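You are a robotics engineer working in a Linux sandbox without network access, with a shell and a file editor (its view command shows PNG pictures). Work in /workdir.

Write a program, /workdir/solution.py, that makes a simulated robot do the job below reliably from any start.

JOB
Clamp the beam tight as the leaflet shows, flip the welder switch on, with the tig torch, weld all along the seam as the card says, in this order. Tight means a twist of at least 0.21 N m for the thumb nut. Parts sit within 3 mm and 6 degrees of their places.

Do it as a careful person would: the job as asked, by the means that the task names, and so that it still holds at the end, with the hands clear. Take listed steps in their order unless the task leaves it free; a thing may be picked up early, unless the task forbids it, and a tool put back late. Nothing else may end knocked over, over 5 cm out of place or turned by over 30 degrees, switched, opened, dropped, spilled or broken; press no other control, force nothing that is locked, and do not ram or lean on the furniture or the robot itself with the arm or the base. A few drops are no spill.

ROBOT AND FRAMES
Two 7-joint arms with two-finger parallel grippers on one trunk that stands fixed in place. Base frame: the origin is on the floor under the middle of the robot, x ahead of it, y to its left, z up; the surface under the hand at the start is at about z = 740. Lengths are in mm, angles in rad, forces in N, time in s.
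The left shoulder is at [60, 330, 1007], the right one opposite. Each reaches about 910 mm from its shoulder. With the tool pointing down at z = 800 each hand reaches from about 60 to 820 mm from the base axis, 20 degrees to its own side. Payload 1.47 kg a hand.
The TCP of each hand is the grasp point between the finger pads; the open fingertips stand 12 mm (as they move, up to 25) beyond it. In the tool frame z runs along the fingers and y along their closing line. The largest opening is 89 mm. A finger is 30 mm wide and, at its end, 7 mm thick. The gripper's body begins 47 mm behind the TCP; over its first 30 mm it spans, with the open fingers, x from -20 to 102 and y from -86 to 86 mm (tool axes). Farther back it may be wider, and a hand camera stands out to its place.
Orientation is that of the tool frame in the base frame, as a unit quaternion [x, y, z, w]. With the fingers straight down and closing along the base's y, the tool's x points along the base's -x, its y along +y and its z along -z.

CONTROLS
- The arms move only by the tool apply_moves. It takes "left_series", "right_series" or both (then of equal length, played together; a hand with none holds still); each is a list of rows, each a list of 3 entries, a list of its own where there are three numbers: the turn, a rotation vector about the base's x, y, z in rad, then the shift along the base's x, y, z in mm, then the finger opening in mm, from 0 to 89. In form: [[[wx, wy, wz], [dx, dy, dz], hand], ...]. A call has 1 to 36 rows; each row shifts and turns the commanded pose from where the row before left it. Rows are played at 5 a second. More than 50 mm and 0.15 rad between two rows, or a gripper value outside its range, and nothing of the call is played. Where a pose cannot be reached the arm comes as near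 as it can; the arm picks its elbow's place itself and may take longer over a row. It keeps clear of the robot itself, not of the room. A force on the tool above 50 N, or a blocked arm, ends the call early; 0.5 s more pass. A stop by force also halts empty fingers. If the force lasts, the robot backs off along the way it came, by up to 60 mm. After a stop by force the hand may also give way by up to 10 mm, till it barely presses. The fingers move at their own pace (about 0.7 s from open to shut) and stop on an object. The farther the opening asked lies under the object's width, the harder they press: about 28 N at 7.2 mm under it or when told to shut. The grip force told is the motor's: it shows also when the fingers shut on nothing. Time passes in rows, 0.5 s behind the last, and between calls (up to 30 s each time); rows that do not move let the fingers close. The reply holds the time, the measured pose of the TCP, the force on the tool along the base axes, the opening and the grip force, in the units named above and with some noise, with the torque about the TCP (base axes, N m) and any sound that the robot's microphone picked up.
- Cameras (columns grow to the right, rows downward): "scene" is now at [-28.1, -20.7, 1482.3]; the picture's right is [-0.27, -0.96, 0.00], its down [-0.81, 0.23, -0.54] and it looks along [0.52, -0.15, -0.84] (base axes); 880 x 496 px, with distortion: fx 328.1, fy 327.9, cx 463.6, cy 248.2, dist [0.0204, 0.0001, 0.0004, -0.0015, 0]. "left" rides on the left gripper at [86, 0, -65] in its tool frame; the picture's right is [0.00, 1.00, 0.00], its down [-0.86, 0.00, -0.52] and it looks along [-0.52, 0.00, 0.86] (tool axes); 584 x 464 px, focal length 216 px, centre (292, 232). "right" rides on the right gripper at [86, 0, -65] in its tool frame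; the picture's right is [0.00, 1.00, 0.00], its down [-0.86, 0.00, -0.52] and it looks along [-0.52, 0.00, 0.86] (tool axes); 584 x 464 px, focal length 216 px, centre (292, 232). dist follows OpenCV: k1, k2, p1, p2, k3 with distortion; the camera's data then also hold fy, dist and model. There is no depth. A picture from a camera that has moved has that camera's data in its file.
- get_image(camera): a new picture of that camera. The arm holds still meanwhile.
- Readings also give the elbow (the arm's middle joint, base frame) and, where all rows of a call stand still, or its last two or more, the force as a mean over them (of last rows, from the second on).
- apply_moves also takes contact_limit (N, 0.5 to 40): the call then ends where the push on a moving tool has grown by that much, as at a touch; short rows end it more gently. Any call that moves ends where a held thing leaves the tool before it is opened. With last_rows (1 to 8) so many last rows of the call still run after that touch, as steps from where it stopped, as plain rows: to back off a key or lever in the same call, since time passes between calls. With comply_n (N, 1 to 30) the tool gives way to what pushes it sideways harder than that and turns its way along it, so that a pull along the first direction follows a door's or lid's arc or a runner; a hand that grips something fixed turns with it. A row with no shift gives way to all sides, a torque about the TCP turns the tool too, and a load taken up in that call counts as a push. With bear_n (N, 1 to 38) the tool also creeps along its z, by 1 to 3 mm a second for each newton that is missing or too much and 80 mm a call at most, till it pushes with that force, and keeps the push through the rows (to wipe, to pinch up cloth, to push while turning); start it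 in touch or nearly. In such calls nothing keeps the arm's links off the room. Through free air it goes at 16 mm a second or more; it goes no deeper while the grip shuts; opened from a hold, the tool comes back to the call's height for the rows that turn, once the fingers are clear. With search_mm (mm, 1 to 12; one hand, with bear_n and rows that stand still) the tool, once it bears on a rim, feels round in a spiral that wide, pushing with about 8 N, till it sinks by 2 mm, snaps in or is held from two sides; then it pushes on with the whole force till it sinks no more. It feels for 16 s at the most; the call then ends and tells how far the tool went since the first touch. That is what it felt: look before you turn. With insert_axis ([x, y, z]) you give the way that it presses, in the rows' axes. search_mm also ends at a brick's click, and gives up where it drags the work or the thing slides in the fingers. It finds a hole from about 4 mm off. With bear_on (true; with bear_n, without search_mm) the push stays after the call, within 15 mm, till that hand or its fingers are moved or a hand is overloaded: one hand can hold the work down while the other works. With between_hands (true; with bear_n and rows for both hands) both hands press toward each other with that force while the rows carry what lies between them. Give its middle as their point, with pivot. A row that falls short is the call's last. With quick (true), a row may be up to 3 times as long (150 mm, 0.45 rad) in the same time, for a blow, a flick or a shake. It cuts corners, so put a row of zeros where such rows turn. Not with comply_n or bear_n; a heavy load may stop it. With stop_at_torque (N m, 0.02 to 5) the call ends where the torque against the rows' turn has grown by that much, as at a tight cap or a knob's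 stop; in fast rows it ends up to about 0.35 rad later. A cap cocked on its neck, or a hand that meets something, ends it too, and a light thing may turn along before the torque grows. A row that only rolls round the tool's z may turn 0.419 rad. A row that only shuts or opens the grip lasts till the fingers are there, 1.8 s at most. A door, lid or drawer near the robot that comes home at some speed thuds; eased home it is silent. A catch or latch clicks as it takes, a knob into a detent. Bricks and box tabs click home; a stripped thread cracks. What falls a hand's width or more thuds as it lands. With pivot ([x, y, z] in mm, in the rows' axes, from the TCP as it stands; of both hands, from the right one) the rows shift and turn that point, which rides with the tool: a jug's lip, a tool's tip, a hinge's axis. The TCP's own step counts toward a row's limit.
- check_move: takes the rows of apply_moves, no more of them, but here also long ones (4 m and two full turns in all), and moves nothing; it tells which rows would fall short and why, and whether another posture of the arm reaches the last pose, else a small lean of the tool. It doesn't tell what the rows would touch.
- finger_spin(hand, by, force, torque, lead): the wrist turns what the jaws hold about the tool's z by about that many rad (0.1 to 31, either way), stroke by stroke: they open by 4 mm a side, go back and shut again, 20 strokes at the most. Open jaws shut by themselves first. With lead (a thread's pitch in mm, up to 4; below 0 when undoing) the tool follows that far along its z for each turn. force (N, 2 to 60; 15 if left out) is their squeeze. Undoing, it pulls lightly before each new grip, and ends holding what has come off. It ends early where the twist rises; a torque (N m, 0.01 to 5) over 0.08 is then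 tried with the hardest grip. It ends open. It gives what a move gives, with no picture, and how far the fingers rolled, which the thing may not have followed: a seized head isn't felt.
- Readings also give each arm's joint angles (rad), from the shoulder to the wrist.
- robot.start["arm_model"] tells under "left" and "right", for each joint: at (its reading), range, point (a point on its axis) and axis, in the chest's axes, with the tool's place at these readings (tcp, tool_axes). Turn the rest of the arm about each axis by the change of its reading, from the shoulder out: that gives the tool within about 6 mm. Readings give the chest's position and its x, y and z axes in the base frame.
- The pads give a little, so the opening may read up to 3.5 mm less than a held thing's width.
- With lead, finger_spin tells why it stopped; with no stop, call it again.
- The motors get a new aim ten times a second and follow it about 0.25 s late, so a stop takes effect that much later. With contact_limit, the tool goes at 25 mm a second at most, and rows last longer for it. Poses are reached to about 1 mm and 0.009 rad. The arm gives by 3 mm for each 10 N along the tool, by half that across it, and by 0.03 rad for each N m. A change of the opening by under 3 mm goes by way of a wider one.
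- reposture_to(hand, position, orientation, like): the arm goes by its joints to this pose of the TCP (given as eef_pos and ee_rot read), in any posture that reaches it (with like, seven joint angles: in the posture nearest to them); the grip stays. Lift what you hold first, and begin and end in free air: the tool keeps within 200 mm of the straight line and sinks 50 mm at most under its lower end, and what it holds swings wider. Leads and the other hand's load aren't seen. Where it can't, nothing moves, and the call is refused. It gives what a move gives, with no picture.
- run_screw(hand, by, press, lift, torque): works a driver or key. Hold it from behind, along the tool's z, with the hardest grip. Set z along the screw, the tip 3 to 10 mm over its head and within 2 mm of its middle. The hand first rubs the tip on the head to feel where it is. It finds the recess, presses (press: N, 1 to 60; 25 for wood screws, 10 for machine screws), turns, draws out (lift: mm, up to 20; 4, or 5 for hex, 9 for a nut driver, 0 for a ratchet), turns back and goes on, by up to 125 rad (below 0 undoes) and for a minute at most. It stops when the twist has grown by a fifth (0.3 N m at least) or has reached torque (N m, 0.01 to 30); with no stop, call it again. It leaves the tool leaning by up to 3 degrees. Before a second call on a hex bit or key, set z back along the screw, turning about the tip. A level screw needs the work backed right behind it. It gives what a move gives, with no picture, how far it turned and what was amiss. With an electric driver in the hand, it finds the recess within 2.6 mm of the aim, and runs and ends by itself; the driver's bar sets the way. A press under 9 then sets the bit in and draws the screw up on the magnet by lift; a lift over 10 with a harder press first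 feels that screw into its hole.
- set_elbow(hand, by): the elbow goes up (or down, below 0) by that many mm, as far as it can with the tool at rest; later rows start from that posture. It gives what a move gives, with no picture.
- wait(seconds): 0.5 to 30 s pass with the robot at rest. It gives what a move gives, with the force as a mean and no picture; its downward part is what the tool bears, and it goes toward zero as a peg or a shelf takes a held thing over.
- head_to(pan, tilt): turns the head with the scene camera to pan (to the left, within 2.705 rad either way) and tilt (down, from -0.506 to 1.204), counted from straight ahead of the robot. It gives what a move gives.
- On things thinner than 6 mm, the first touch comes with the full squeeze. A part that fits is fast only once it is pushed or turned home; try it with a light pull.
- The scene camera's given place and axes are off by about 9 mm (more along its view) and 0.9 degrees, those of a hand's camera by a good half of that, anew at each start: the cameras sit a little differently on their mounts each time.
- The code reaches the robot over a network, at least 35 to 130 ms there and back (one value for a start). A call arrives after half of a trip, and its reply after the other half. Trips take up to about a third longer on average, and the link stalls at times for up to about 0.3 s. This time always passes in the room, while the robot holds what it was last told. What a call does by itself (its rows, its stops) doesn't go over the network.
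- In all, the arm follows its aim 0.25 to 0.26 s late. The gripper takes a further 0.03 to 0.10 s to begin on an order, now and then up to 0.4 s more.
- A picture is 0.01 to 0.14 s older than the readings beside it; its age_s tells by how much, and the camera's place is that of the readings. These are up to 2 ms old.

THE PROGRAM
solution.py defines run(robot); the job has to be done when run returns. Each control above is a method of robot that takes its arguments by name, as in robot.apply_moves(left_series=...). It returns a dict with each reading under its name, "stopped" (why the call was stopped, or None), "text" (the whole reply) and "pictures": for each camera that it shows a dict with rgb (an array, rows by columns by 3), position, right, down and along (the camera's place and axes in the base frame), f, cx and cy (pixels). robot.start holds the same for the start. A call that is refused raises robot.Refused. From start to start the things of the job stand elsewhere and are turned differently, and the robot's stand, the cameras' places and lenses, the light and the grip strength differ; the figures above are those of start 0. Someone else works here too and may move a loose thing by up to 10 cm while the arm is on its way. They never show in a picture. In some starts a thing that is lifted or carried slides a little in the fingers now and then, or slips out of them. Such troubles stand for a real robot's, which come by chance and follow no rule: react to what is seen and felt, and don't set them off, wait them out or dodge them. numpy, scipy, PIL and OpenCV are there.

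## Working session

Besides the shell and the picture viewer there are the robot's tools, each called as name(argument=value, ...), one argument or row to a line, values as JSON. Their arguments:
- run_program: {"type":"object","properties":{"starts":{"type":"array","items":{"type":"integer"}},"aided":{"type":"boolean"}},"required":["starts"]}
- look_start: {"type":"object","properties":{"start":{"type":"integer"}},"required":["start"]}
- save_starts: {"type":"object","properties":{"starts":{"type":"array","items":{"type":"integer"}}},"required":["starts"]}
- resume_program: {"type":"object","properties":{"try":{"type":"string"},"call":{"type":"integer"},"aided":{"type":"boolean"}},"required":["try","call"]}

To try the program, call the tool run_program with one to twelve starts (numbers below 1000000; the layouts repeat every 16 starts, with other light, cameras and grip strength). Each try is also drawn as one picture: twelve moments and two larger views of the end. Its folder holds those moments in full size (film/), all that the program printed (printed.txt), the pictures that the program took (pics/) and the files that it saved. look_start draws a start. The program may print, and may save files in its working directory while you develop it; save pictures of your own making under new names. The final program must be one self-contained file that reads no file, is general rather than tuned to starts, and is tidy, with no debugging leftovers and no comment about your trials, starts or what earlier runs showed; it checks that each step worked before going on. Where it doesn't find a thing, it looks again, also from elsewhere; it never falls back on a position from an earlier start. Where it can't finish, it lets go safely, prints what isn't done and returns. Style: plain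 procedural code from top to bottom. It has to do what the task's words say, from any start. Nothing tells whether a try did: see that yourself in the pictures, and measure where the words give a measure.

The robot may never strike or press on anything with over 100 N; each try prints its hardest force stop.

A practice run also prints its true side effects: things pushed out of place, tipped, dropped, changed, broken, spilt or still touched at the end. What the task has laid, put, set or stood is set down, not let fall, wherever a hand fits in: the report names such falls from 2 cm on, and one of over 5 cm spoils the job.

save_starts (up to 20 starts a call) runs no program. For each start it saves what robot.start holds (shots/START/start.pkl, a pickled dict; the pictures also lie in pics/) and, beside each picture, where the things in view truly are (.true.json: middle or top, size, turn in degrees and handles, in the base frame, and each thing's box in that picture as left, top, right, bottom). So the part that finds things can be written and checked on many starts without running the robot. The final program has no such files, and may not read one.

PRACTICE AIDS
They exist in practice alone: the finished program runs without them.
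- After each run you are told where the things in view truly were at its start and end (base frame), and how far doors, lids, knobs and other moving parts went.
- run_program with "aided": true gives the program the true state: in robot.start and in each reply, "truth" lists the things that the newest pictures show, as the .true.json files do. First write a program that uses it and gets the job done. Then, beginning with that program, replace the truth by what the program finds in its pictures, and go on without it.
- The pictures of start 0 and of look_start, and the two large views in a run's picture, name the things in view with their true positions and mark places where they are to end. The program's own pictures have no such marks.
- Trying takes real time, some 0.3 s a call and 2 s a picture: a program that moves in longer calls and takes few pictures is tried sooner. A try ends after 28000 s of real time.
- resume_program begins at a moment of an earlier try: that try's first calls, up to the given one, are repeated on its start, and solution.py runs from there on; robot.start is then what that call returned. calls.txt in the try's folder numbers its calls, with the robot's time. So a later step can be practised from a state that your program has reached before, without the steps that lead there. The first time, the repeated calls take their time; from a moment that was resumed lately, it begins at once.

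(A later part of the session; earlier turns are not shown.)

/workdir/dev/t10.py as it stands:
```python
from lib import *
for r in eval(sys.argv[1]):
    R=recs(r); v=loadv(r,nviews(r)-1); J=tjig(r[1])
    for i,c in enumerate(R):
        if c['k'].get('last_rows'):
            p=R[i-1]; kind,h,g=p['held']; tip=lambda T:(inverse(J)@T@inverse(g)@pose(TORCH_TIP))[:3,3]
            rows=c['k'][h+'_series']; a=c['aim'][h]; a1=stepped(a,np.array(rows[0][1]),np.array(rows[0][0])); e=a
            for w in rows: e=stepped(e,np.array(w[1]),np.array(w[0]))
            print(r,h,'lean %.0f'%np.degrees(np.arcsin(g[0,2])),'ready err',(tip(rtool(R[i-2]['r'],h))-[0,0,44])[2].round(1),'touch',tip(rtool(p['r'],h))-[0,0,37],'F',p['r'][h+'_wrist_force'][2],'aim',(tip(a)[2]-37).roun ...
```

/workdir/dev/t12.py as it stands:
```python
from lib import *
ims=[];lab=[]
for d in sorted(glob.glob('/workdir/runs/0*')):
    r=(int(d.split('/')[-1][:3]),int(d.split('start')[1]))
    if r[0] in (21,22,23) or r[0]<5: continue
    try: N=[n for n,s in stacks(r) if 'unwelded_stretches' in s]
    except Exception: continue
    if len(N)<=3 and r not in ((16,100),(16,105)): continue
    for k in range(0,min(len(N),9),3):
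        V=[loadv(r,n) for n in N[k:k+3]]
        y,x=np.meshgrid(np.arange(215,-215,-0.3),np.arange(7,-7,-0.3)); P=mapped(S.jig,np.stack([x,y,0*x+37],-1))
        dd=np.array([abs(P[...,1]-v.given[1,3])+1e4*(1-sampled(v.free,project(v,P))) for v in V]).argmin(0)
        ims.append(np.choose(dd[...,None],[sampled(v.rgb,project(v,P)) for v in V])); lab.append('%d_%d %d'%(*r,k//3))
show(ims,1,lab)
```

run_program(
  starts=[220,221,222,223,332,333,334,335,339,344,347,337],
)

```text
start 220: the program ran to its end; ended at 984 s after 528 calls; force stops 0; side effects: none; picture: runs/025_start220/film.png
truly, at the start (base frame, mm): long box tube middle [588.0, -12.0, 752.0], turned 88.0 degrees; run-off piece middle [877.0, 198.0, 752.0], turned -51.0 degrees; clamp strap middle [698.0, 326.0, 747.0], turned -79.0 degrees; long box tube middle [648.0, 27.0, 752.0], turned -89.0 degrees; run-off piece middle [563.0, 380.0, 752.0], turned 138.0 degrees; clamp strap middle [580.0, 233.0, 747.0], turned -136.0 degrees; thumb nut middle [770.0, 317.0, 748.0], turned 113.0 degrees; thumb nut middle [616.0, 483.0, 748.0], turned 53.0 degrees; welder switch middle [700.0, -410.0, 791.0], turned to 0.0 degrees (shut 0.0, open 90.0); tig torch middle [674.0, -295.0, 804.0], turned 0.0 degrees; beam jig middle [765.0, 30.0, 772.0], turned -90.0 degrees
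truly, at the end (base frame, mm): long box tube middle [753.0, 31.0, 764.0], turned 90.0 degrees; run-off piece middle [765.0, 244.0, 764.0], turned 0.0 degrees; clamp strap middle [723.0, 30.0, 784.0], turned -90.0 degrees; long box tube middle [778.0, 31.0, 764.0], turned -90.0 degrees; run-off piece middle [764.0, -183.0, 764.0], turned 0.0 degrees; clamp strap middle [806.0, 30.0, 784.0], turned 90.0 degrees; thumb nut middle [807.0, 30.0, 799.0], turned 107.0 degrees; thumb nut middle [723.0, 30.0, 799.0], turned 20.0 degrees; welder switch middle [700.0, -410.0, 791.0], turned to 90.0 degrees (shut 0.0, open 90.0); tig torch middle [674.0, -296.0, 804.0], turned 0.0 degrees; beam jig middle [765.0, 30.0, 772.0], turned -90.0 degrees
truly, parts that move: welder switch turns from 0 (shut) to 90 (open) degrees: 0 at the start, 0 to 90 on the way, 90 at the end
The beam is clamped tight, the welder is on and the seam is welded.
END robot time 983.8 calls 528 views 40 real 1667 wall 23:16:30

start 221: the program ran to its end; ended at 1094 s after 594 calls; force stops 0; side effects: none; picture: runs/025_start221/film.png
truly, at the start (base frame, mm): long box tube middle [317.0, -187.0, 752.0], turned -89.0 degrees; run-off piece middle [368.0, 173.0, 752.0], turned 177.0 degrees; clamp strap middle [380.0, 372.0, 747.0], turned 68.0 degrees; long box tube middle [390.0, -164.0, 752.0], turned -90.0 degrees; run-off piece middle [589.0, 253.0, 752.0], turned -67.0 degrees; clamp strap middle [648.0, -22.0, 747.0], turned 12.0 degrees; thumb nut middle [601.0, 324.0, 748.0], turned 131.0 degrees; thumb nut middle [486.0, 372.0, 748.0], turned -53.0 degrees; welder switch middle [450.0, -560.0, 791.0], turned to 0.0 degrees (shut 0.0, open 90.0);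 tig torch middle [424.0, -445.0, 804.0], turned 0.0 degrees; beam jig middle [515.0, -120.0, 772.0], turned -90.0 degrees
truly, at the end (base frame, mm): long box tube middle [502.0, -120.0, 764.0], turned -90.0 degrees; run-off piece middle [515.0, -333.0, 764.0], turned -180.0 degrees; clamp strap middle [472.0, -120.0, 784.0], turned 90.0 degrees; long box tube middle [528.0, -119.0, 764.0], turned -90.0 degrees; run-off piece middle [515.0, 94.0, 764.0], turned 0.0 degrees; clamp strap middle [557.0, -120.0, 784.0], turned 90.0 degrees; thumb nut middle [557.0, -120.0, 799.0], turned 99.0 degrees; thumb nut middle [473.0, -120.0, 799.0], turned -89.0 degrees; welder switch middle [450.0, -560.0, 791.0], turned to 90.0 degrees (shut 0.0, open 90.0); tig torch middle [384.0, -446.0, 804.0], turned 1.0 degrees; beam jig middle [515.0, -120.0, 772.0], turned -90.0 degrees; lock cap middle [355.0, 740.0, 748.0], turned -90.0 degrees; brass bush middle [420.0, 780.0, 747.0], turned -90.0 degrees
truly, parts that move: welder switch turns from 0 (shut) to 90 (open) degrees: 0 at the start, 0 to 90 on the way, 90 at the end
Stopped because the bead has gaps. Not done: welding the seam.
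END robot time 1094.3 calls 594 views 86 real 1972 wall 23:22:28

start 222: the program ran to its end; ended at 705 s after 400 calls; force stops 0; side effects: none; picture: runs/025_start222/film.png
truly, at the start (base frame, mm): long box tube middle [307.0, 86.0, 752.0], turned -89.0 degrees; run-off piece middle [332.0, 442.0, 752.0], turned -2.0 degrees; clamp strap middle [511.0, 416.0, 747.0], turned 105.0 degrees; long box tube middle [389.0, 31.0, 752.0], turned -86.0 degrees; run-off piece middle [370.0, 270.0, 752.0], turned 7.0 degrees; clamp strap middle [388.0, 381.0, 747.0], turned 94.0 degrees; thumb nut middle [469.0, 349.0, 748.0], turned -33.0 degrees; thumb nut middle [641.0, 369.0, 748.0], turned -132.0 degrees; welder switch middle [450.0, -410.0, 791.0], turned to 0.0 degrees (shut 0.0, open 90.0); tig torch middle [424.0, -295.0, 804.0], turned 0.0 degrees; beam jig middle [515.0, 30.0, 772.0], turned -90.0 degrees; tig lead middle [675.0, -326.0, 755.0]
truly, at the end (base frame, mm): long box tube middle [502.0, 31.0, 764.0], turned -90.0 degrees; run-off piece middle [515.0, 244.0, 764.0], turned 0.0 degrees; clamp strap middle [557.0, 30.0, 784.0], turned 90.0 degrees; long box tube middle [528.0, 31.0, 764.0], turned -90.0 degrees; run-off piece middle [515.0, -183.0, 764.0], turned 0.0 degrees; clamp strap middle [473.0, 30.0, 784.0], turned 90.0 degrees; thumb nut middle [557.0, 30.0, 799.0], turned -74.0 degrees; thumb nut middle [473.0, 30.0, 799.0], turned -171.0 degrees; welder switch middle [450.0, -410.0, 791.0], turned to 90.0 degrees (shut 0.0, open 90.0); tig torch middle [424.0, -294.0, 804.0], turned 0.0 degrees; beam jig middle [515.0, 30.0, 772.0], turned -90.0 degrees
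truly, parts that move: welder switch turns from 0 (shut) to 90 (open) degrees: 0 at the start, 0 to 90 on the way, 90 at the end
The beam is clamped tight, the welder is on and the seam is welded.
END robot time 705.1 calls 400 views 51 real 1178 wall 23:10:09

start 223: the program ran to its end; ended at 709 s after 386 calls; force stops 0; side effects: none; picture: runs/025_start223/film.png
truly, at the start (base frame, mm): long box tube middle [296.0, -89.0, 752.0], turned -92.0 degrees; run-off piece middle [579.0, 263.0, 752.0], turned -125.0 degrees; clamp strap middle [635.0, 359.0, 747.0], turned 59.0 degrees; long box tube middle [376.0, -84.0, 752.0], turned -92.0 degrees; run-off piece middle [312.0, 221.0, 752.0], turned 124.0 degrees; clamp strap middle [640.0, -56.0, 747.0], turned -138.0 degrees; thumb nut middle [435.0, 252.0, 748.0], turned 88.0 degrees; thumb nut middle [338.0, 299.0, 748.0], turned -87.0 degrees; welder switch middle [450.0, -560.0, 791.0], turned to 0.0 degrees (shut 0.0, open 90.0); tig torch middle [424.0, -445.0, 804.0], turned 0.0 degrees; beam jig middle [515.0, -120.0, 772.0], turned -90.0 degrees; tig lead middle [674.0, -476.0, 755.0]
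truly, at the end (base frame, mm): long box tube middle [503.0, -119.0, 764.0], turned -90.0 degrees; run-off piece middle [515.0, 94.0, 764.0], turned -180.0 degrees; clamp strap middle [473.0, -120.0, 784.0], turned 90.0 degrees; long box tube middle [528.0, -120.0, 764.0], turned -90.0 degrees; run-off piece middle [515.0, -334.0, 764.0], turned 180.0 degrees; clamp strap middle [558.0, -120.0, 784.0], turned -90.0 degrees; thumb nut middle [557.0, -120.0, 799.0], turned 55.0 degrees; thumb nut middle [473.0, -120.0, 799.0], turned -100.0 degrees; welder switch middle [450.0, -560.0, 791.0], turned to 90.0 degrees (shut 0.0, open 90.0); tig torch middle [423.0, -445.0, 804.0], turned 0.0 degrees; beam jig middle [515.0, -120.0, 772.0], turned -90.0 degrees; lock cap middle [355.0, 740.0, 748.0], turned -90.0 degrees; brass bush middle [420.0, 780.0, 747.0], turned -90.0 degrees
truly, parts that move: welder switch turns from 0 (shut) to 90 (open) degrees: 0 at the start, 0 to 90 on the way, 90 at the end
The beam is clamped tight, the welder is on and the seam is welded.
END robot time 708.5 calls 386 views 43 real 1246 wall 23:09:26

start 332: the program ran to its end; ended at 966 s after 511 calls; force stops 0; side effects: none; picture: runs/025_start332/film.png
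truly, at the start (base frame, mm): long box tube middle [588.0, -12.0, 752.0], turned 88.0 degrees; run-off piece middle [877.0, 198.0, 752.0], turned -51.0 degrees; clamp strap middle [698.0, 326.0, 747.0], turned -79.0 degrees; long box tube middle [648.0, 27.0, 752.0], turned -89.0 degrees; run-off piece middle [563.0, 380.0, 752.0], turned 138.0 degrees; clamp strap middle [580.0, 233.0, 747.0], turned -136.0 degrees; thumb nut middle [770.0, 317.0, 748.0], turned 113.0 degrees; thumb nut middle [616.0, 483.0, 748.0], turned 53.0 degrees; welder switch middle [700.0, -410.0, 791.0], turned to 0.0 degrees (shut 0.0, open 90.0); tig torch middle [674.0, -295.0, 804.0], turned 0.0 degrees; beam jig middle [765.0, 30.0, 772.0], turned -90.0 degrees; lock cap middle [605.0, 890.0, 748.0], turned -90.0 degrees
truly, at the end (base frame, mm): long box tube middle [753.0, 31.0, 764.0], turned 90.0 degrees; run-off piece middle [765.0, 244.0, 764.0], turned 0.0 degrees; clamp strap middle [724.0, 31.0, 784.0], turned -90.0 degrees; long box tube middle [778.0, 31.0, 764.0], turned -90.0 degrees; run-off piece middle [766.0, -183.0, 764.0], turned 0.0 degrees; clamp strap middle [808.0, 31.0, 784.0], turned 90.0 degrees; thumb nut middle [807.0, 30.0, 799.0], turned 110.0 degrees; thumb nut middle [723.0, 30.0, 799.0], turned 21.0 degrees; welder switch middle [700.0, -410.0, 791.0], turned to 90.0 degrees (shut 0.0, open 90.0); tig torch middle [675.0, -294.0, 804.0], turned 0.0 degrees; beam jig middle [765.0, 30.0, 772.0], turned -90.0 degrees
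truly, parts that move: welder switch turns from 0 (shut) to 90 (open) degrees: 0 at the start, 0 to 90 on the way, 90 at the end
The beam is clamped tight, the welder is on and the seam is welded.
END robot time 965.5 calls 511 views 40 real 1528 wall 23:15:10

start 333: the program ran to its end; ended at 681 s after 357 calls; force stops 0; side effects: none; picture: runs/025_start333/film.png
truly, at the start (base frame, mm): long box tube middle [317.0, -187.0, 752.0], turned -89.0 degrees; run-off piece middle [368.0, 173.0, 752.0], turned 177.0 degrees; clamp strap middle [380.0, 372.0, 747.0], turned 68.0 degrees; long box tube middle [390.0, -164.0, 752.0], turned -90.0 degrees; run-off piece middle [589.0, 253.0, 752.0], turned -67.0 degrees; clamp strap middle [648.0, -22.0, 747.0], turned 12.0 degrees; thumb nut middle [601.0, 324.0, 748.0], turned 131.0 degrees; thumb nut middle [486.0, 372.0, 748.0], turned -53.0 degrees; welder switch middle [450.0, -560.0, 791.0], turned to 0.0 degrees (shut 0.0, open 90.0); tig torch middle [424.0, -445.0, 804.0], turned 0.0 degrees; beam jig middle [515.0, -120.0, 772.0], turned -90.0 degrees
truly, at the end (base frame, mm): long box tube middle [503.0, -120.0, 764.0], turned -90.0 degrees; run-off piece middle [515.0, -333.0, 764.0], turned -180.0 degrees; clamp strap middle [473.0, -120.0, 784.0], turned 90.0 degrees; long box tube middle [528.0, -119.0, 764.0], turned -90.0 degrees; run-off piece middle [514.0, 94.0, 764.0], turned 0.0 degrees; clamp strap middle [557.0, -120.0, 784.0], turned 90.0 degrees; thumb nut middle [557.0, -120.0, 799.0], turned 100.0 degrees; thumb nut middle [473.0, -120.0, 799.0], turned -108.0 degrees; welder switch middle [450.0, -560.0, 791.0], turned to 90.0 degrees (shut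 0.0, open 90.0); tig torch middle [425.0, -444.0, 804.0], turned 0.0 degrees; beam jig middle [515.0, -120.0, 772.0], turned -90.0 degrees; lock cap middle [355.0, 740.0, 748.0], turned -90.0 degrees; brass bush middle [420.0, 780.0, 747.0], turned -90.0 degrees
truly, parts that move: welder switch turns from 0 (shut) to 90 (open) degrees: 0 at the start, 0 to 90 on the way, 90 at the end
The beam is clamped tight, the welder is on and the seam is welded.
END robot time 681.4 calls 357 views 41 real 1204 wall 23:08:46

start 334: the program ran to its end; ended at 696 s after 364 calls; force stops 0; side effects: none; picture: runs/025_start334/film.png
truly, at the start (base frame, mm): long box tube middle [307.0, 86.0, 752.0], turned -89.0 degrees; run-off piece middle [332.0, 442.0, 752.0], turned -2.0 degrees; clamp strap middle [511.0, 415.0, 747.0], turned 105.0 degrees; long box tube middle [389.0, 31.0, 752.0], turned -87.0 degrees; run-off piece middle [370.0, 270.0, 752.0], turned 7.0 degrees; clamp strap middle [388.0, 381.0, 747.0], turned 94.0 degrees; thumb nut middle [469.0, 349.0, 748.0], turned -33.0 degrees; thumb nut middle [641.0, 368.0, 748.0], turned -132.0 degrees; welder switch middle [450.0, -410.0, 791.0], turned to 0.0 degrees (shut 0.0, open 90.0); tig torch middle [424.0, -295.0, 804.0], turned 0.0 degrees; beam jig middle [515.0, 30.0, 772.0], turned -90.0 degrees
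truly, at the end (base frame, mm): long box tube middle [503.0, 30.0, 764.0], turned -90.0 degrees; run-off piece middle [515.0, 244.0, 764.0], turned 0.0 degrees; clamp strap middle [557.0, 30.0, 784.0], turned 90.0 degrees; long box tube middle [528.0, 31.0, 764.0], turned -90.0 degrees; run-off piece middle [516.0, -184.0, 764.0], turned 0.0 degrees; clamp strap middle [474.0, 30.0, 784.0], turned 90.0 degrees; thumb nut middle [557.0, 30.0, 799.0], turned -16.0 degrees; thumb nut middle [473.0, 30.0, 799.0], turned -164.0 degrees; welder switch middle [450.0, -410.0, 791.0], turned to 90.0 degrees (shut 0.0, open 90.0); tig torch middle [425.0, -294.0, 804.0], turned 0.0 degrees; beam jig middle [515.0, 30.0, 772.0], turned -90.0 degrees; lock cap middle [355.0, 890.0, 748.0], turned -90.0 degrees
truly, parts that move: welder switch turns from 0 (shut) to 90 (open) degrees: 0 at the start, 0 to 90 on the way, 90 at the end
The beam is clamped tight, the welder is on and the seam is welded.
END robot time 696.1 calls 364 views 43 real 1222 wall 23:09:04

start 335: the program ran to its end; ended at 684 s after 363 calls; force stops 0; side effects: none; picture: runs/025_start335/film.png
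truly, at the start (base frame, mm): long box tube middle [296.0, -89.0, 752.0], turned -92.0 degrees; run-off piece middle [579.0, 263.0, 752.0], turned -125.0 degrees; clamp strap middle [635.0, 359.0, 747.0], turned 59.0 degrees; long box tube middle [376.0, -84.0, 752.0], turned -92.0 degrees; run-off piece middle [312.0, 221.0, 752.0], turned 124.0 degrees; clamp strap middle [640.0, -55.0, 747.0], turned -138.0 degrees; thumb nut middle [435.0, 252.0, 748.0], turned 88.0 degrees; thumb nut middle [337.0, 299.0, 748.0], turned -87.0 degrees; welder switch middle [450.0, -560.0, 791.0], turned to 0.0 degrees (shut 0.0, open 90.0); tig torch middle [424.0, -445.0, 804.0], turned 0.0 degrees; beam jig middle [515.0, -120.0, 772.0], turned -90.0 degrees
truly, at the end (base frame, mm): long box tube middle [503.0, -120.0, 764.0], turned -90.0 degrees; run-off piece middle [515.0, 94.0, 764.0], turned -180.0 degrees; clamp strap middle [474.0, -120.0, 784.0], turned 90.0 degrees; long box tube middle [528.0, -119.0, 764.0], turned -90.0 degrees; run-off piece middle [516.0, -333.0, 764.0], turned 180.0 degrees; clamp strap middle [557.0, -119.0, 784.0], turned 90.0 degrees; thumb nut middle [557.0, -120.0, 799.0], turned 55.0 degrees; thumb nut middle [473.0, -120.0, 799.0], turned -119.0 degrees; welder switch middle [450.0, -560.0, 791.0], turned to 90.0 degrees (shut 0.0, open 90.0); tig torch middle [422.0, -445.0, 804.0], turned 0.0 degrees; beam jig middle [515.0, -120.0, 772.0], turned -90.0 degrees; lock cap middle [355.0, 740.0, 748.0], turned -90.0 degrees; brass bush middle [420.0, 780.0, 747.0], turned -90.0 degrees
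truly, parts that move: welder switch turns from 0 (shut) to 90 (open) degrees: 0 at the start, 0 to 90 on the way, 90 at the end
The beam is clamped tight, the welder is on and the seam is welded.
END robot time 684.0 calls 363 views 41 real 1132 wall 23:09:28

start 339: the program ran to its end; ended at 694 s after 381 calls; force stops 0; side effects: none; picture: runs/025_start339/film.png
truly, at the start (base frame, mm): long box tube middle [445.0, 58.0, 752.0], turned 89.0 degrees; run-off piece middle [672.0, 522.0, 752.0], turned 73.0 degrees; clamp strap middle [608.0, 450.0, 747.0], turned -126.0 degrees; long box tube middle [533.0, 73.0, 752.0], turned -83.0 degrees; run-off piece middle [539.0, 313.0, 752.0], turned 162.0 degrees; clamp strap middle [476.0, 566.0, 747.0], turned -144.0 degrees; thumb nut middle [470.0, 379.0, 748.0], turned 7.0 degrees; thumb nut middle [564.0, 535.0, 748.0], turned 113.0 degrees; welder switch middle [600.0, -310.0, 791.0], turned to 0.0 degrees (shut 0.0, open 90.0); tig torch middle [574.0, -195.0, 804.0], turned 0.0 degrees; beam jig middle [665.0, 130.0, 772.0], turned -90.0 degrees
truly, at the end (base frame, mm): long box tube middle [652.0, 131.0, 764.0], turned 90.0 degrees; run-off piece middle [665.0, 344.0, 764.0], turned 0.0 degrees; clamp strap middle [706.0, 131.0, 784.0], turned -90.0 degrees; long box tube middle [678.0, 131.0, 764.0], turned -90.0 degrees; run-off piece middle [666.0, -83.0, 764.0], turned 0.0 degrees; clamp strap middle [622.0, 131.0, 784.0], turned -90.0 degrees; thumb nut middle [707.0, 130.0, 799.0], turned -127.0 degrees; thumb nut middle [623.0, 130.0, 799.0], turned 81.0 degrees; welder switch middle [600.0, -310.0, 791.0], turned to 90.0 degrees (shut 0.0, open 90.0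); tig torch middle [574.0, -194.0, 804.0], turned 0.0 degrees; beam jig middle [665.0, 130.0, 772.0], turned -90.0 degrees
truly, parts that move: welder switch turns from 0 (shut) to 90 (open) degrees: 0 at the start, 0 to 90 on the way, 90 at the end
The beam is clamped tight, the welder is on and the seam is welded.
END robot time 693.5 calls 381 views 44 real 1175 wall 23:10:09

start 344: the program ran to its end; ended at 726 s after 381 calls; force stops 0; side effects: none; picture: runs/025_start344/film.png
truly, at the start (base frame, mm): long box tube middle [356.0, -65.0, 752.0], turned -97.0 degrees; run-off piece middle [416.0, 302.0, 752.0], turned -18.0 degrees; clamp strap middle [370.0, 365.0, 747.0], turned 166.0 degrees; long box tube middle [426.0, -203.0, 752.0], turned 89.0 degrees; run-off piece middle [610.0, 206.0, 752.0], turned -104.0 degrees; clamp strap middle [478.0, 189.0, 747.0], turned 23.0 degrees; thumb nut middle [376.0, 211.0, 748.0], turned -150.0 degrees; thumb nut middle [306.0, 232.0, 748.0], turned -94.0 degrees; welder switch middle [450.0, -560.0, 791.0], turned to 0.0 degrees (shut 0.0, open 90.0); tig torch middle [424.0, -445.0, 804.0], turned 0.0 degrees; beam jig middle [515.0, -120.0, 772.0], turned -90.0 degrees
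truly, at the end (base frame, mm): long box tube middle [528.0, -119.0, 764.0], turned -90.0 degrees; run-off piece middle [515.0, 94.0, 764.0], turned 0.0 degrees; clamp strap middle [473.0, -120.0, 784.0], turned 90.0 degrees; long box tube middle [502.0, -119.0, 764.0], turned 90.0 degrees; run-off piece middle [515.0, -333.0, 764.0], turned 0.0 degrees; clamp strap middle [557.0, -120.0, 784.0], turned 90.0 degrees; thumb nut middle [557.0, -120.0, 799.0], turned 178.0 degrees; thumb nut middle [473.0, -120.0, 799.0], turned -143.0 degrees; welder switch middle [450.0, -560.0, 791.0], turned to 90.0 degrees (shut 0.0, open 90.0); tig torch middle [424.0, -445.0, 804.0], turned 0.0 degrees; beam jig middle [515.0, -120.0, 772.0], turned -90.0 degrees; lock cap middle [355.0, 740.0, 748.0], turned -90.0 degrees; brass bush middle [420.0, 780.0, 747.0], turned -90.0 degrees
truly, parts that move: welder switch turns from 0 (shut) to 90 (open) degrees: 0 at the start, 0 to 90 on the way, 90 at the end
The beam is clamped tight, the welder is on and the seam is welded.
END robot time 726.3 calls 381 views 45 real 1206 wall 23:09:47

start 347: the program ran to its end; ended at 662 s after 356 calls; force stops 0; side effects: none; picture: runs/025_start347/film.png
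truly, at the start (base frame, mm): long box tube middle [702.0, 121.0, 752.0], turned 90.0 degrees; run-off piece middle [375.0, 178.0, 752.0], turned 78.0 degrees; clamp strap middle [366.0, 405.0, 747.0], turned 90.0 degrees; long box tube middle [437.0, 144.0, 752.0], turned -93.0 degrees; run-off piece middle [396.0, 513.0, 752.0], turned 120.0 degrees; clamp strap middle [474.0, 478.0, 747.0], turned 76.0 degrees; thumb nut middle [467.0, 575.0, 748.0], turned -47.0 degrees; thumb nut middle [590.0, 436.0, 748.0], turned 117.0 degrees; welder switch middle [500.0, -310.0, 791.0], turned to 0.0 degrees (shut 0.0, open 90.0); tig torch middle [474.0, -195.0, 804.0], turned 0.0 degrees; beam jig middle [565.0, 130.0, 772.0], turned -90.0 degrees; tig lead middle [724.0, -226.0, 755.0]
truly, at the end (base frame, mm): long box tube middle [578.0, 131.0, 764.0], turned 90.0 degrees; run-off piece middle [566.0, -84.0, 764.0], turned 0.0 degrees; clamp strap middle [523.0, 130.0, 784.0], turned 90.0 degrees; long box tube middle [553.0, 131.0, 764.0], turned -90.0 degrees; run-off piece middle [565.0, 344.0, 764.0], turned 180.0 degrees; clamp strap middle [607.0, 129.0, 784.0], turned 90.0 degrees; thumb nut middle [523.0, 130.0, 799.0], turned -77.0 degrees; thumb nut middle [607.0, 130.0, 799.0], turned 85.0 degrees; welder switch middle [500.0, -310.0, 791.0], turned to 90.0 degrees (shut 0.0, open 90.0); tig torch middle [468.0, -195.0, 804.0], turned 0.0 degrees; beam jig middle [565.0, 130.0, 772.0], turned -90.0 degrees
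truly, parts that move: welder switch turns from 0 (shut) to 90 (open) degrees: 0 at the start, 0 to 90 on the way, 90 at the end
The beam is clamped tight, the welder is on and the seam is welded.
END robot time 662.4 calls 356 views 41 real 1121 wall 23:08:18

start 337: the program ran to its end; ended at 1195 s after 613 calls; force stops 0; side effects: none; picture: runs/025_start337/film.png
truly, at the start (base frame, mm): long box tube middle [273.0, 175.0, 752.0], turned -91.0 degrees; run-off piece middle [352.0, 465.0, 752.0], turned -64.0 degrees; clamp strap middle [344.0, 576.0, 747.0], turned -122.0 degrees; long box tube middle [331.0, 206.0, 752.0], turned -87.0 degrees; run-off piece middle [308.0, 691.0, 752.0], turned 109.0 degrees; clamp strap middle [582.0, 717.0, 747.0], turned -119.0 degrees; thumb nut middle [457.0, 540.0, 748.0], turned -122.0 degrees; thumb nut middle [618.0, 469.0, 748.0], turned 167.0 degrees; welder switch middle [400.0, -210.0, 791.0], turned to 0.0 degrees (shut 0.0, open 90.0); tig torch middle [374.0, -95.0, 804.0], turned 0.0 degrees; beam jig middle [465.0, 230.0, 772.0], turned -90.0 degrees
truly, at the end (base frame, mm): long box tube middle [453.0, 230.0, 764.0], turned -90.0 degrees; run-off piece middle [465.0, 16.0, 764.0], turned 0.0 degrees; clamp strap middle [507.0, 231.0, 784.0], turned -90.0 degrees; long box tube middle [478.0, 231.0, 764.0], turned -90.0 degrees; run-off piece middle [465.0, 444.0, 764.0], turned 180.0 degrees; clamp strap middle [424.0, 230.0, 784.0], turned -90.0 degrees; thumb nut middle [423.0, 230.0, 799.0], turned -158.0 degrees; thumb nut middle [507.0, 230.0, 799.0], turned 118.0 degrees; welder switch middle [400.0, -210.0, 791.0], turned to 90.0 degrees (shut 0.0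, open 90.0); tig torch middle [344.0, -95.0, 804.0], turned 0.0 degrees; beam jig middle [465.0, 230.0, 772.0], turned -90.0 degrees
truly, parts that move: welder switch turns from 0 (shut) to 90 (open) degrees: 0 at the start, 0 to 90 on the way, 90 at the end
Stopped because the bead has gaps. Not done: welding the seam.
END robot time 1194.9 calls 613 views 85 real 2105 wall 23:25:43
```

```bash
cd /workdir/dev && for s in 221 337; do echo == $s; ./lg 25 $s 150 | awk '/plan_weld/{f=1} f' | grep -v -E 'close_on|plan_weld|put_torch_back|take  -> True'; done; python3 t10.py '[(25,221),(25,337),(25,347)]'; sed -i 's/if r\[0\] in (21,22,23) or r\[0\]<5/if r[0]!=int(sys.argv[1])/; s/min(len(N),9)/len(N)/' t12.py; python3 t12.py 25
```

```text
== 221
 565.5   carry  <0.4 91.0 101.3|90.0> -> True 
 566.6   torch_slide  -> 0.25 
 572.7   #350 r23 CONTACT F [0.4, 0.7, -1.8] T [0.0, -0.02, 0.04] w 20.0 at [  1.22  91.15 108.3 ]
 643.3  run_bead  200.00 -200.00 -> None 
 647.0   carry  <-78.1 -325.3 76.0|-179.9> -> True 
 648.1   torch_slide  -> -3.75 
 650.5    #358 r4 CONTACT F [0.0, 0.2, -0.2] T [-0.02, 0.04, 0.02] w 20.0 at [ -81.58 -325.85  104.8 ]
 667.6    #359 ['the right tool went since the first touch: [-1.9, 0.7, -0.6] F [-1.1, -0.1, 4.7] T [0.07, -0.17, 0.0] w 20.0 at [ -83.18 -325.15  104
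 669.5    #361 r3 CONTACT F [-0.3, 0.0, -0.2] T [-0.01, 0.0, 0.0] w 20.0 at [ -83.98 -325.15  103.9 ]
 686.6    #362 ['the right tool went since the first touch: [-4.6, 0.5, -0.1] F [-0.7, -2.1, -0.1] T [-0.05, -0.1, 0.09] w 20.0 at [ -88.88 -324.35  1
 688.7    #364 r4 CONTACT F [-2.4, -2.7, -0.3] T [-0.02, -0.04, 0.06] w 20.0 at [ -88.88 -324.45  103.9 ]
 705.6    #365 ['the right tool went since the first touch: [-6.1, 0.0, -1.0] F [1.5, -1.2, 4.3] T [0.05, -0.04, -0.03] w 20.0 at [ -94.88 -324.35  10
 707.5    #367 r3 CONTACT F [-0.1, -0.8, 0.9] T [-0.04, 0.03, 0.01] w 20.0 at [ -96.28 -324.25  103.  ]
 724.6    #368 ['the right tool went since the first touch: [-7.6, -0.5, 0.1] F [-0.3, 2.7, 5.3] T [0.2, 0.09, -0.08] w 20.0 at [-104.18 -324.45  102.
 725.6   lower  16 9 -> False 
 738.1  unwelded_stretches -> [[120.00 -200.00]] 
 753.9   carry  <0.4 11.0 101.3|90.0> -> True 
 754.9   torch_slide  -> -1.50 
 758.4   #396 r10 CONTACT F [1.3, 0.1, -1.0] T [0.05, -0.03, -0.04] w 20.0 at [  0.42  11.55 114.7 ]
 814.9  run_bead  120.00 -200.00 -> None 
 818.7   carry  <-78.8 -324.1 76.0|-178.1> -> True 
 819.7   torch_slide  -> -5.25 
 822.9    #404 r8 CONTACT F [-0.1, 0.2, 0.0] T [0.02, 0.0, 0.0] w 20.0 at [ -84.98 -324.65   97.  ]
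 822.9   lower  16 9 -> True 
 835.0  unwelded_stretches -> [[-170.00 -200.00]] 
 848.9   carry  <0.4 -279.0 101.3|90.0> -> True 
 850.0   torch_slide  -> 5.50 
 856.8   #431 r25 CONTACT F [-0.8, -0.1, -1.7] T [-0.01, 0.03, 0.08] w 20.2 at [   0.62 -283.95  105.4 ]
 864.9  run_bead  -170.00 -200.00 -> None 
 868.9   carry  <-78.8 -324.3 76.0|-178.3> -> True 
 869.9   torch_slide  -> -7.25 
 874.0    #439 r12 CONTACT F [-0.3, 0.1, -0.2] T [-0.03, 0.01, -0.02] w 20.2 at [ -79.88 -324.35   91.3 ]
 874.0   lower  16 9 -> True 
 885.9  unwelded_stretches -> [[-170.00 -200.00]] 
 900.0   carry  <0.4 -279.0 101.3|90.0> -> True 
 901.0   torch_slide  -> 6.00 
 907.8   #466 r25 CONTACT F [-0.3, 0.6, -0.2] T [0.0, -0.02, 0.07] w 19.8 at [   0.82 -284.75  106.5 ]
 916.0  run_bead  -170.00 -200.00 -> None 
 919.7   carry  <-79.2 -324.6 76.0|-178.8> -> True 
 920.8   torch_slide  -> -8.50 
 924.2    #474 r8 CONTACT F [0.8, -0.2, -2.3] T [0.0, -0.1, -0.02] w 19.8 at [ -81.08 -324.95   96.  ]
 924.2   lower  16 9 -> True 
 936.1  unwelded_stretches -> [[-180.00 -200.00]] 
 952.2   carry  <0.4 -289.0 101.3|90.0> -> True 
 953.3   torch_slide  -> 6.75 
 959.5   #501 r22 CONTACT F [0.0, -0.4, -0.9] T [0.03, -0.02, 0.02] w 20.1 at [   0.42 -296.25  107.6 ]
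 966.0  run_bead  -180.00 -200.00 -> None 
 969.8   carry  <-79.0 -325.1 76.0|-179.0> -> True 
 970.8   torch_slide  -> -8.50 
 974.9    #509 r11 CONTACT F [-0.1, 0.2, -2.8] T [-0.02, -0.07, 0.0] w 20.1 at [ -79.98 -325.05   92.1 ]
 974.9   lower  16 9 -> True 
 986.8  unwelded_stretches -> [[-180.00 -200.00]] 
1003.0   carry  <0.4 -289.0 101.3|90.0> -> True 
1004.0   torch_slide  -> 7.25 
1010.9   #536 r26 CONTACT F [0.7, 0.7, -1.4] T [0.02, -0.02, 0.02] w 19.8 at [   1.02 -296.15  106.6 ]
1017.4  run_bead  -180.00 -200.00 -> None 
1021.2   carry  <-78.8 -324.9 76.0|-179.1> -> True 
1022.3   torch_slide  -> -8.75 
1026.3    #544 r11 CONTACT F [0.3, 0.6, 0.2] T [-0.03, -0.05, -0.01] w 19.8 at [ -79.58 -325.15   90.9 ]
1026.3   lower  16 9 -> True 
1038.2  unwelded_stretches -> [[-180.00 -200.00]] 
1054.3   carry  <0.4 -289.0 101.3|90.0> -> True 
1055.3   torch_slide  -> 8.00 
1062.0   #571 r25 CONTACT F [0.8, 0.4, -0.8] T [-0.02, -0.06, -0.04] w 20.1 at [   1.12 -297.15  106.5 ]
1068.6  run_bead  -180.00 -200.00 -> None 
1072.4   carry  <-79.0 -325.1 76.0|-179.1> -> True 
1073.4   torch_slide  -> -9.25 
1077.5    #579 r11 CONTACT F [1.5, 0.0, -1.2] T [0.02, -0.11, 0.02] w 20.1 at [ -79.68 -324.85   92.1 ]
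1077.5   lower  16 9 -> True 
1089.5  unwelded_stretches -> [[-180.00 -200.00]] 
== 337
 627.1   carry  <0.4 91.0 101.3|90.0> -> True 
 628.2   torch_slide  -> 0.00 
 634.7   #363 r19 CONTACT F [0.2, -0.7, -2.0] T [0.01, -0.02, 0.04] w 20.1 at [  0.41  90.39 108.6 ]
 706.0  run_bead  200.00 -200.00 -> None 
 709.9   carry  <-78.2 -325.2 76.0|-179.9> -> True 
 711.0   torch_slide  -> -2.00 
 714.2    #371 r7 CONTACT F [0.1, -0.1, -1.4] T [0.02, -0.01, 0.0] w 20.1 at [ -80.59 -325.31  100.  ]
 714.2   lower  16 9 -> True 
 726.9  unwelded_stretches -> [[120.00 -200.00]] 
 743.3   carry  <0.4 11.0 101.3|90.0> -> True 
 744.4   torch_slide  -> 1.25 
 749.3   #398 r15 CONTACT F [-0.2, 0.6, -1.1] T [0.01, -0.04, 0.01] w 20.2 at [  0.31   8.59 111.3 ]
 805.9  run_bead  120.00 -200.00 -> None 
 809.9   carry  <-80.6 -325.7 76.0|-179.7> -> True 
 811.0   torch_slide  -> -3.75 
 813.7    #406 r4 CONTACT F [-0.6, -1.2, -2.2] T [0.03, -0.02, -0.01] w 20.2 at [ -82.89 -325.11  105.4 ]
 827.5    #407 ['the left tool went since the first touch: [-9.1, -0.4, -1.6] F [-1.6, 0.2, 3.5] T [0.05, 0.24, 0.13] w 20.2 at [ -91.59 -325.91  103.
 829.8    #409 r3 CONTACT F [-0.5, -1.3, -1.8] T [0.01, -0.04, 0.04] w 20.2 at [ -90.29 -325.41  103.5 ]
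 847.0    #410 ['the left tool went since the first touch: [1.7, 2.7, -0.3] F [-3.5, -3.4, 4.0] T [-0.07, 0.23, 0.14] w 20.2 at [ -88.59 -322.71  102.
 849.0    #412 r3 CONTACT F [0.4, -0.7, -0.5] T [-0.02, 0.02, 0.01] w 20.2 at [ -88.59 -322.91  102.8 ]
 862.6    #413 ['the left tool went since the first touch: [-9.4, -0.3, 0.5] F [2.1, -10.8, 0.5] T [-0.2, -0.03, 0.29] w 20.2 at [ -97.89 -323.51  103
 864.6    #415 r3 CONTACT F [0.1, -0.9, -1.8] T [-0.02, -0.04, 0.07] w 20.2 at [ -98.49 -323.51  103.2 ]
 881.9    #416 ['the left tool went since the first touch: [1.6, -1.3, -0.3] F [3.5, 5.3, 4.6] T [0.25, 0.02, -0.18] w 20.2 at [ -96.59 -325.01  102.9
 882.7   lower  16 9 -> False 
 895.9  unwelded_stretches -> [[0.00 -200.00]] 
 910.4   carry  <0.4 -109.0 101.3|90.0> -> True 
 911.5   torch_slide  -> -6.75 
 918.5   #444 r22 CONTACT F [-0.4, -0.1, -2.7] T [-0.08, -0.05, 0.02] w 20.2 at [   1.31 -102.21  108.8 ]
 955.4  run_bead  0.00 -200.00 -> None 
 959.3   carry  <-78.9 -325.6 76.0|-179.4> -> True 
 960.4   torch_slide  -> 0.00 
 964.3    #452 r10 CONTACT F [0.7, -0.4, -1.1] T [0.03, -0.05, 0.02] w 20.2 at [ -83.89 -325.41   93.8 ]
 964.3   lower  16 9 -> True 
 977.2  unwelded_stretches -> [[-180.00 -200.00]] 
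 992.7   carry  <0.4 -289.0 101.3|90.0> -> True 
 993.8   torch_slide  -> -2.25 
1000.3   #479 r23 CONTACT F [-0.1, -0.4, -1.0] T [-0.02, -0.07, 0.02] w 19.9 at [   0.41 -286.01  107.2 ]
1007.0  run_bead  -180.00 -200.00 -> None 
1010.9   carry  <-79.0 -325.8 76.0|-179.7> -> True 
1012.0   torch_slide  -> 0.25 
1014.9    #487 r5 CONTACT F [-0.8, -0.2, -1.0] T [0.0, -0.07, -0.01] w 19.9 at [ -81.19 -326.11  103.9 ]
1018.5    #488 ['the left tool went since the first touch: [-0.6, 0.4, -12.6]', 'stopped in row 2 (left hand): it sank and bears again, or is held fro
1020.8    #490 r4 CONTACT F [0.4, -0.3, -2.3] T [-0.01, -0.08, 0.05] w 19.9 at [ -81.09 -326.31   91.3 ]
1020.8   lower  16 9 -> True 
1033.8  unwelded_stretches -> [[-180.00 -200.00]] 
1050.2   carry  <0.4 -289.0 101.3|90.0> -> True 
1051.3   torch_slide  -> -1.75 
1054.0   #517 r4 CONTACT F [0.3, 0.1, -1.8] T [-0.02, -0.02, -0.01] w 20.0 at [   0.41 -287.71  115.4 ]
1060.7  run_bead  -180.00 -200.00 -> None 
1064.5   carry  <-81.5 -326.4 76.0|179.7> -> True 
1065.7   torch_slide  -> 0.25 
1069.3    #525 r9 CONTACT F [-0.6, 0.4, -2.5] T [0.03, -0.07, 0.0] w 20.0 at [ -80.99 -326.21   96.4 ]
1069.3   lower  16 9 -> True 
1082.0  unwelded_stretches -> [[-180.00 -200.00]] 
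1098.3   carry  <0.4 -289.0 101.3|90.0> -> True 
1099.4   torch_slide  -> -1.00 
1106.4   #552 r26 CONTACT F [-1.3, 0.9, -1.1] T [0.01, 0.06, 0.05] w 19.9 at [   0.51 -287.41  105.5 ]
1112.9  run_bead  -180.00 -200.00 -> None 
1116.8   carry  <-79.6 -325.9 76.0|-179.9> -> True 
1117.9   torch_slide  -> -1.25 
1120.3    #560 r3 CONTACT F [-0.5, -0.7, -2.1] T [-0.01, -0.04, 0.01] w 19.9 at [ -82.09 -326.21  108.  ]
1124.0    #561 ['the left tool went since the first touch: [-0.2, 0.4, -12.2]', 'stopped in row 2 (left hand): it sank and bears again, or is held fro
1126.3    #563 r4 CONTACT F [-0.1, -0.2, -1.8] T [0.0, -0.12, 0.03] w 19.9 at [ -81.29 -326.41   95.6 ]
1126.3   lower  16 9 -> True 
1139.2  unwelded_stretches -> [[-180.00 -200.00]] 
1154.2   carry  <0.4 -289.0 101.3|90.0> -> True 
1155.3   torch_slide  -> 2.25 
1161.9   #590 r24 CONTACT F [-0.6, 0.4, -1.1] T [0.05, 0.0, 0.06] w 20.1 at [   0.61 -290.71  106.1 ]
1168.5  run_bead  -180.00 -200.00 -> None 
1172.5   carry  <-79.2 -326.3 76.0|179.6> -> True 
1173.7   torch_slide  -> 0.00 
1177.8    #598 r12 CONTACT F [0.0, -0.1, 1.5] T [-0.03, -0.01, -0.01] w 20.1 at [ -76.49 -325.21   90.4 ]
1177.8   lower  16 9 -> True 
1190.5  unwelded_stretches -> [[-180.00 -200.00]] 
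(25, 221) right lean 0 ready err -1.0 touch [  0.59 198.73  -2.53] F -1.8 aim -2.1 lift 5.2 height 3.3 end err [-0.28  1.8   0.05]
(25, 221) right lean 0 ready err -0.6 touch [  0.3  117.8    4.48] F -1.0 aim 4.4 lift 4.6 height 9.1 end err [-0.68 -1.55  0.45]
(25, 221) right lean 0 ready err 0.1 touch [   0.4  -170.18   -4.02] F -1.7 aim -4.6 lift 6.6 height 1.7 end err [-1.01  0.05 -0.33]
(25, 221) right lean 0 ready err 0.5 touch [   0.28 -170.9    -3.56] F -0.2 aim -3.7 lift 5.9 height 2.2 end err [-0.71  0.15 -0.54]
(25, 221) right lean 0 ready err 0.1 touch [   0.42 -181.75   -2.62] F -0.9 aim -2.7 lift 5.7 height 3.1 end err [-0.13 -0.8  -0.08]
(25, 221) right lean 0 ready err -0.6 touch [   0.89 -181.46   -4.11] F -1.4 aim -3.8 lift 5.3 height 1.6 end err [-0.22 -0.81  0.1 ]
(25, 221) right lean 0 ready err -0.4 touch [   0.39 -181.2    -3.4 ] F -0.8 aim -3.6 lift 6.0 height 2.3 end err [ 0.12 -0.86 -0.93]
(25, 337) left lean 0 ready err -0.0 touch [ -0.21 197.79  -1.93] F -2.0 aim -1.7 lift 5.1 height 3.5 end err [ 0.69  0.19 -0.83]
(25, 337) left lean 0 ready err 1.2 touch [  0.4  117.97   1.85] F -1.1 aim 1.3 lift 5.3 height 6.4 end err [-0.37 -0.26 -0.28]
(25, 337) left lean 0 ready err -0.4 touch [ 1.09 -1.77 -1.99] F -2.7 aim -1.6 lift 4.9 height 3.5 end err [-0.29 -0.36  0.93]
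(25, 337) left lean 0 ready err 0.2 touch [   0.65 -180.55   -2.88] F -1.0 aim -3.0 lift 5.9 height 2.8 end err [0.49 0.54 0.14]
(25, 337) left lean 0 ready err -1.3 touch [   0.55 -181.85    5.18] F -1.8 aim 5.2 lift 4.6 height 9.8 end err [-1.72  0.24  0.06]
(25, 337) left lean 0 ready err -0.7 touch [   0.2  -180.8    -4.72] F -1.1 aim -4.8 lift 5.8 height 1.1 end err [-1.48  0.78 -0.66]
(25, 337) left lean 0 ready err 0.8 touch [   0.39 -180.75   -3.97] F -1.1 aim -4.2 lift 5.9 height 1.8 end err [ 0.04 -1.26  1.85]
(25, 347) right lean 20 ready err -0.6 touch [  0.76 198.97   0.16] F 0.3 aim -0.5 lift 5.3 height 4.7 end err [-0.19  1.14  0.4 ]
```

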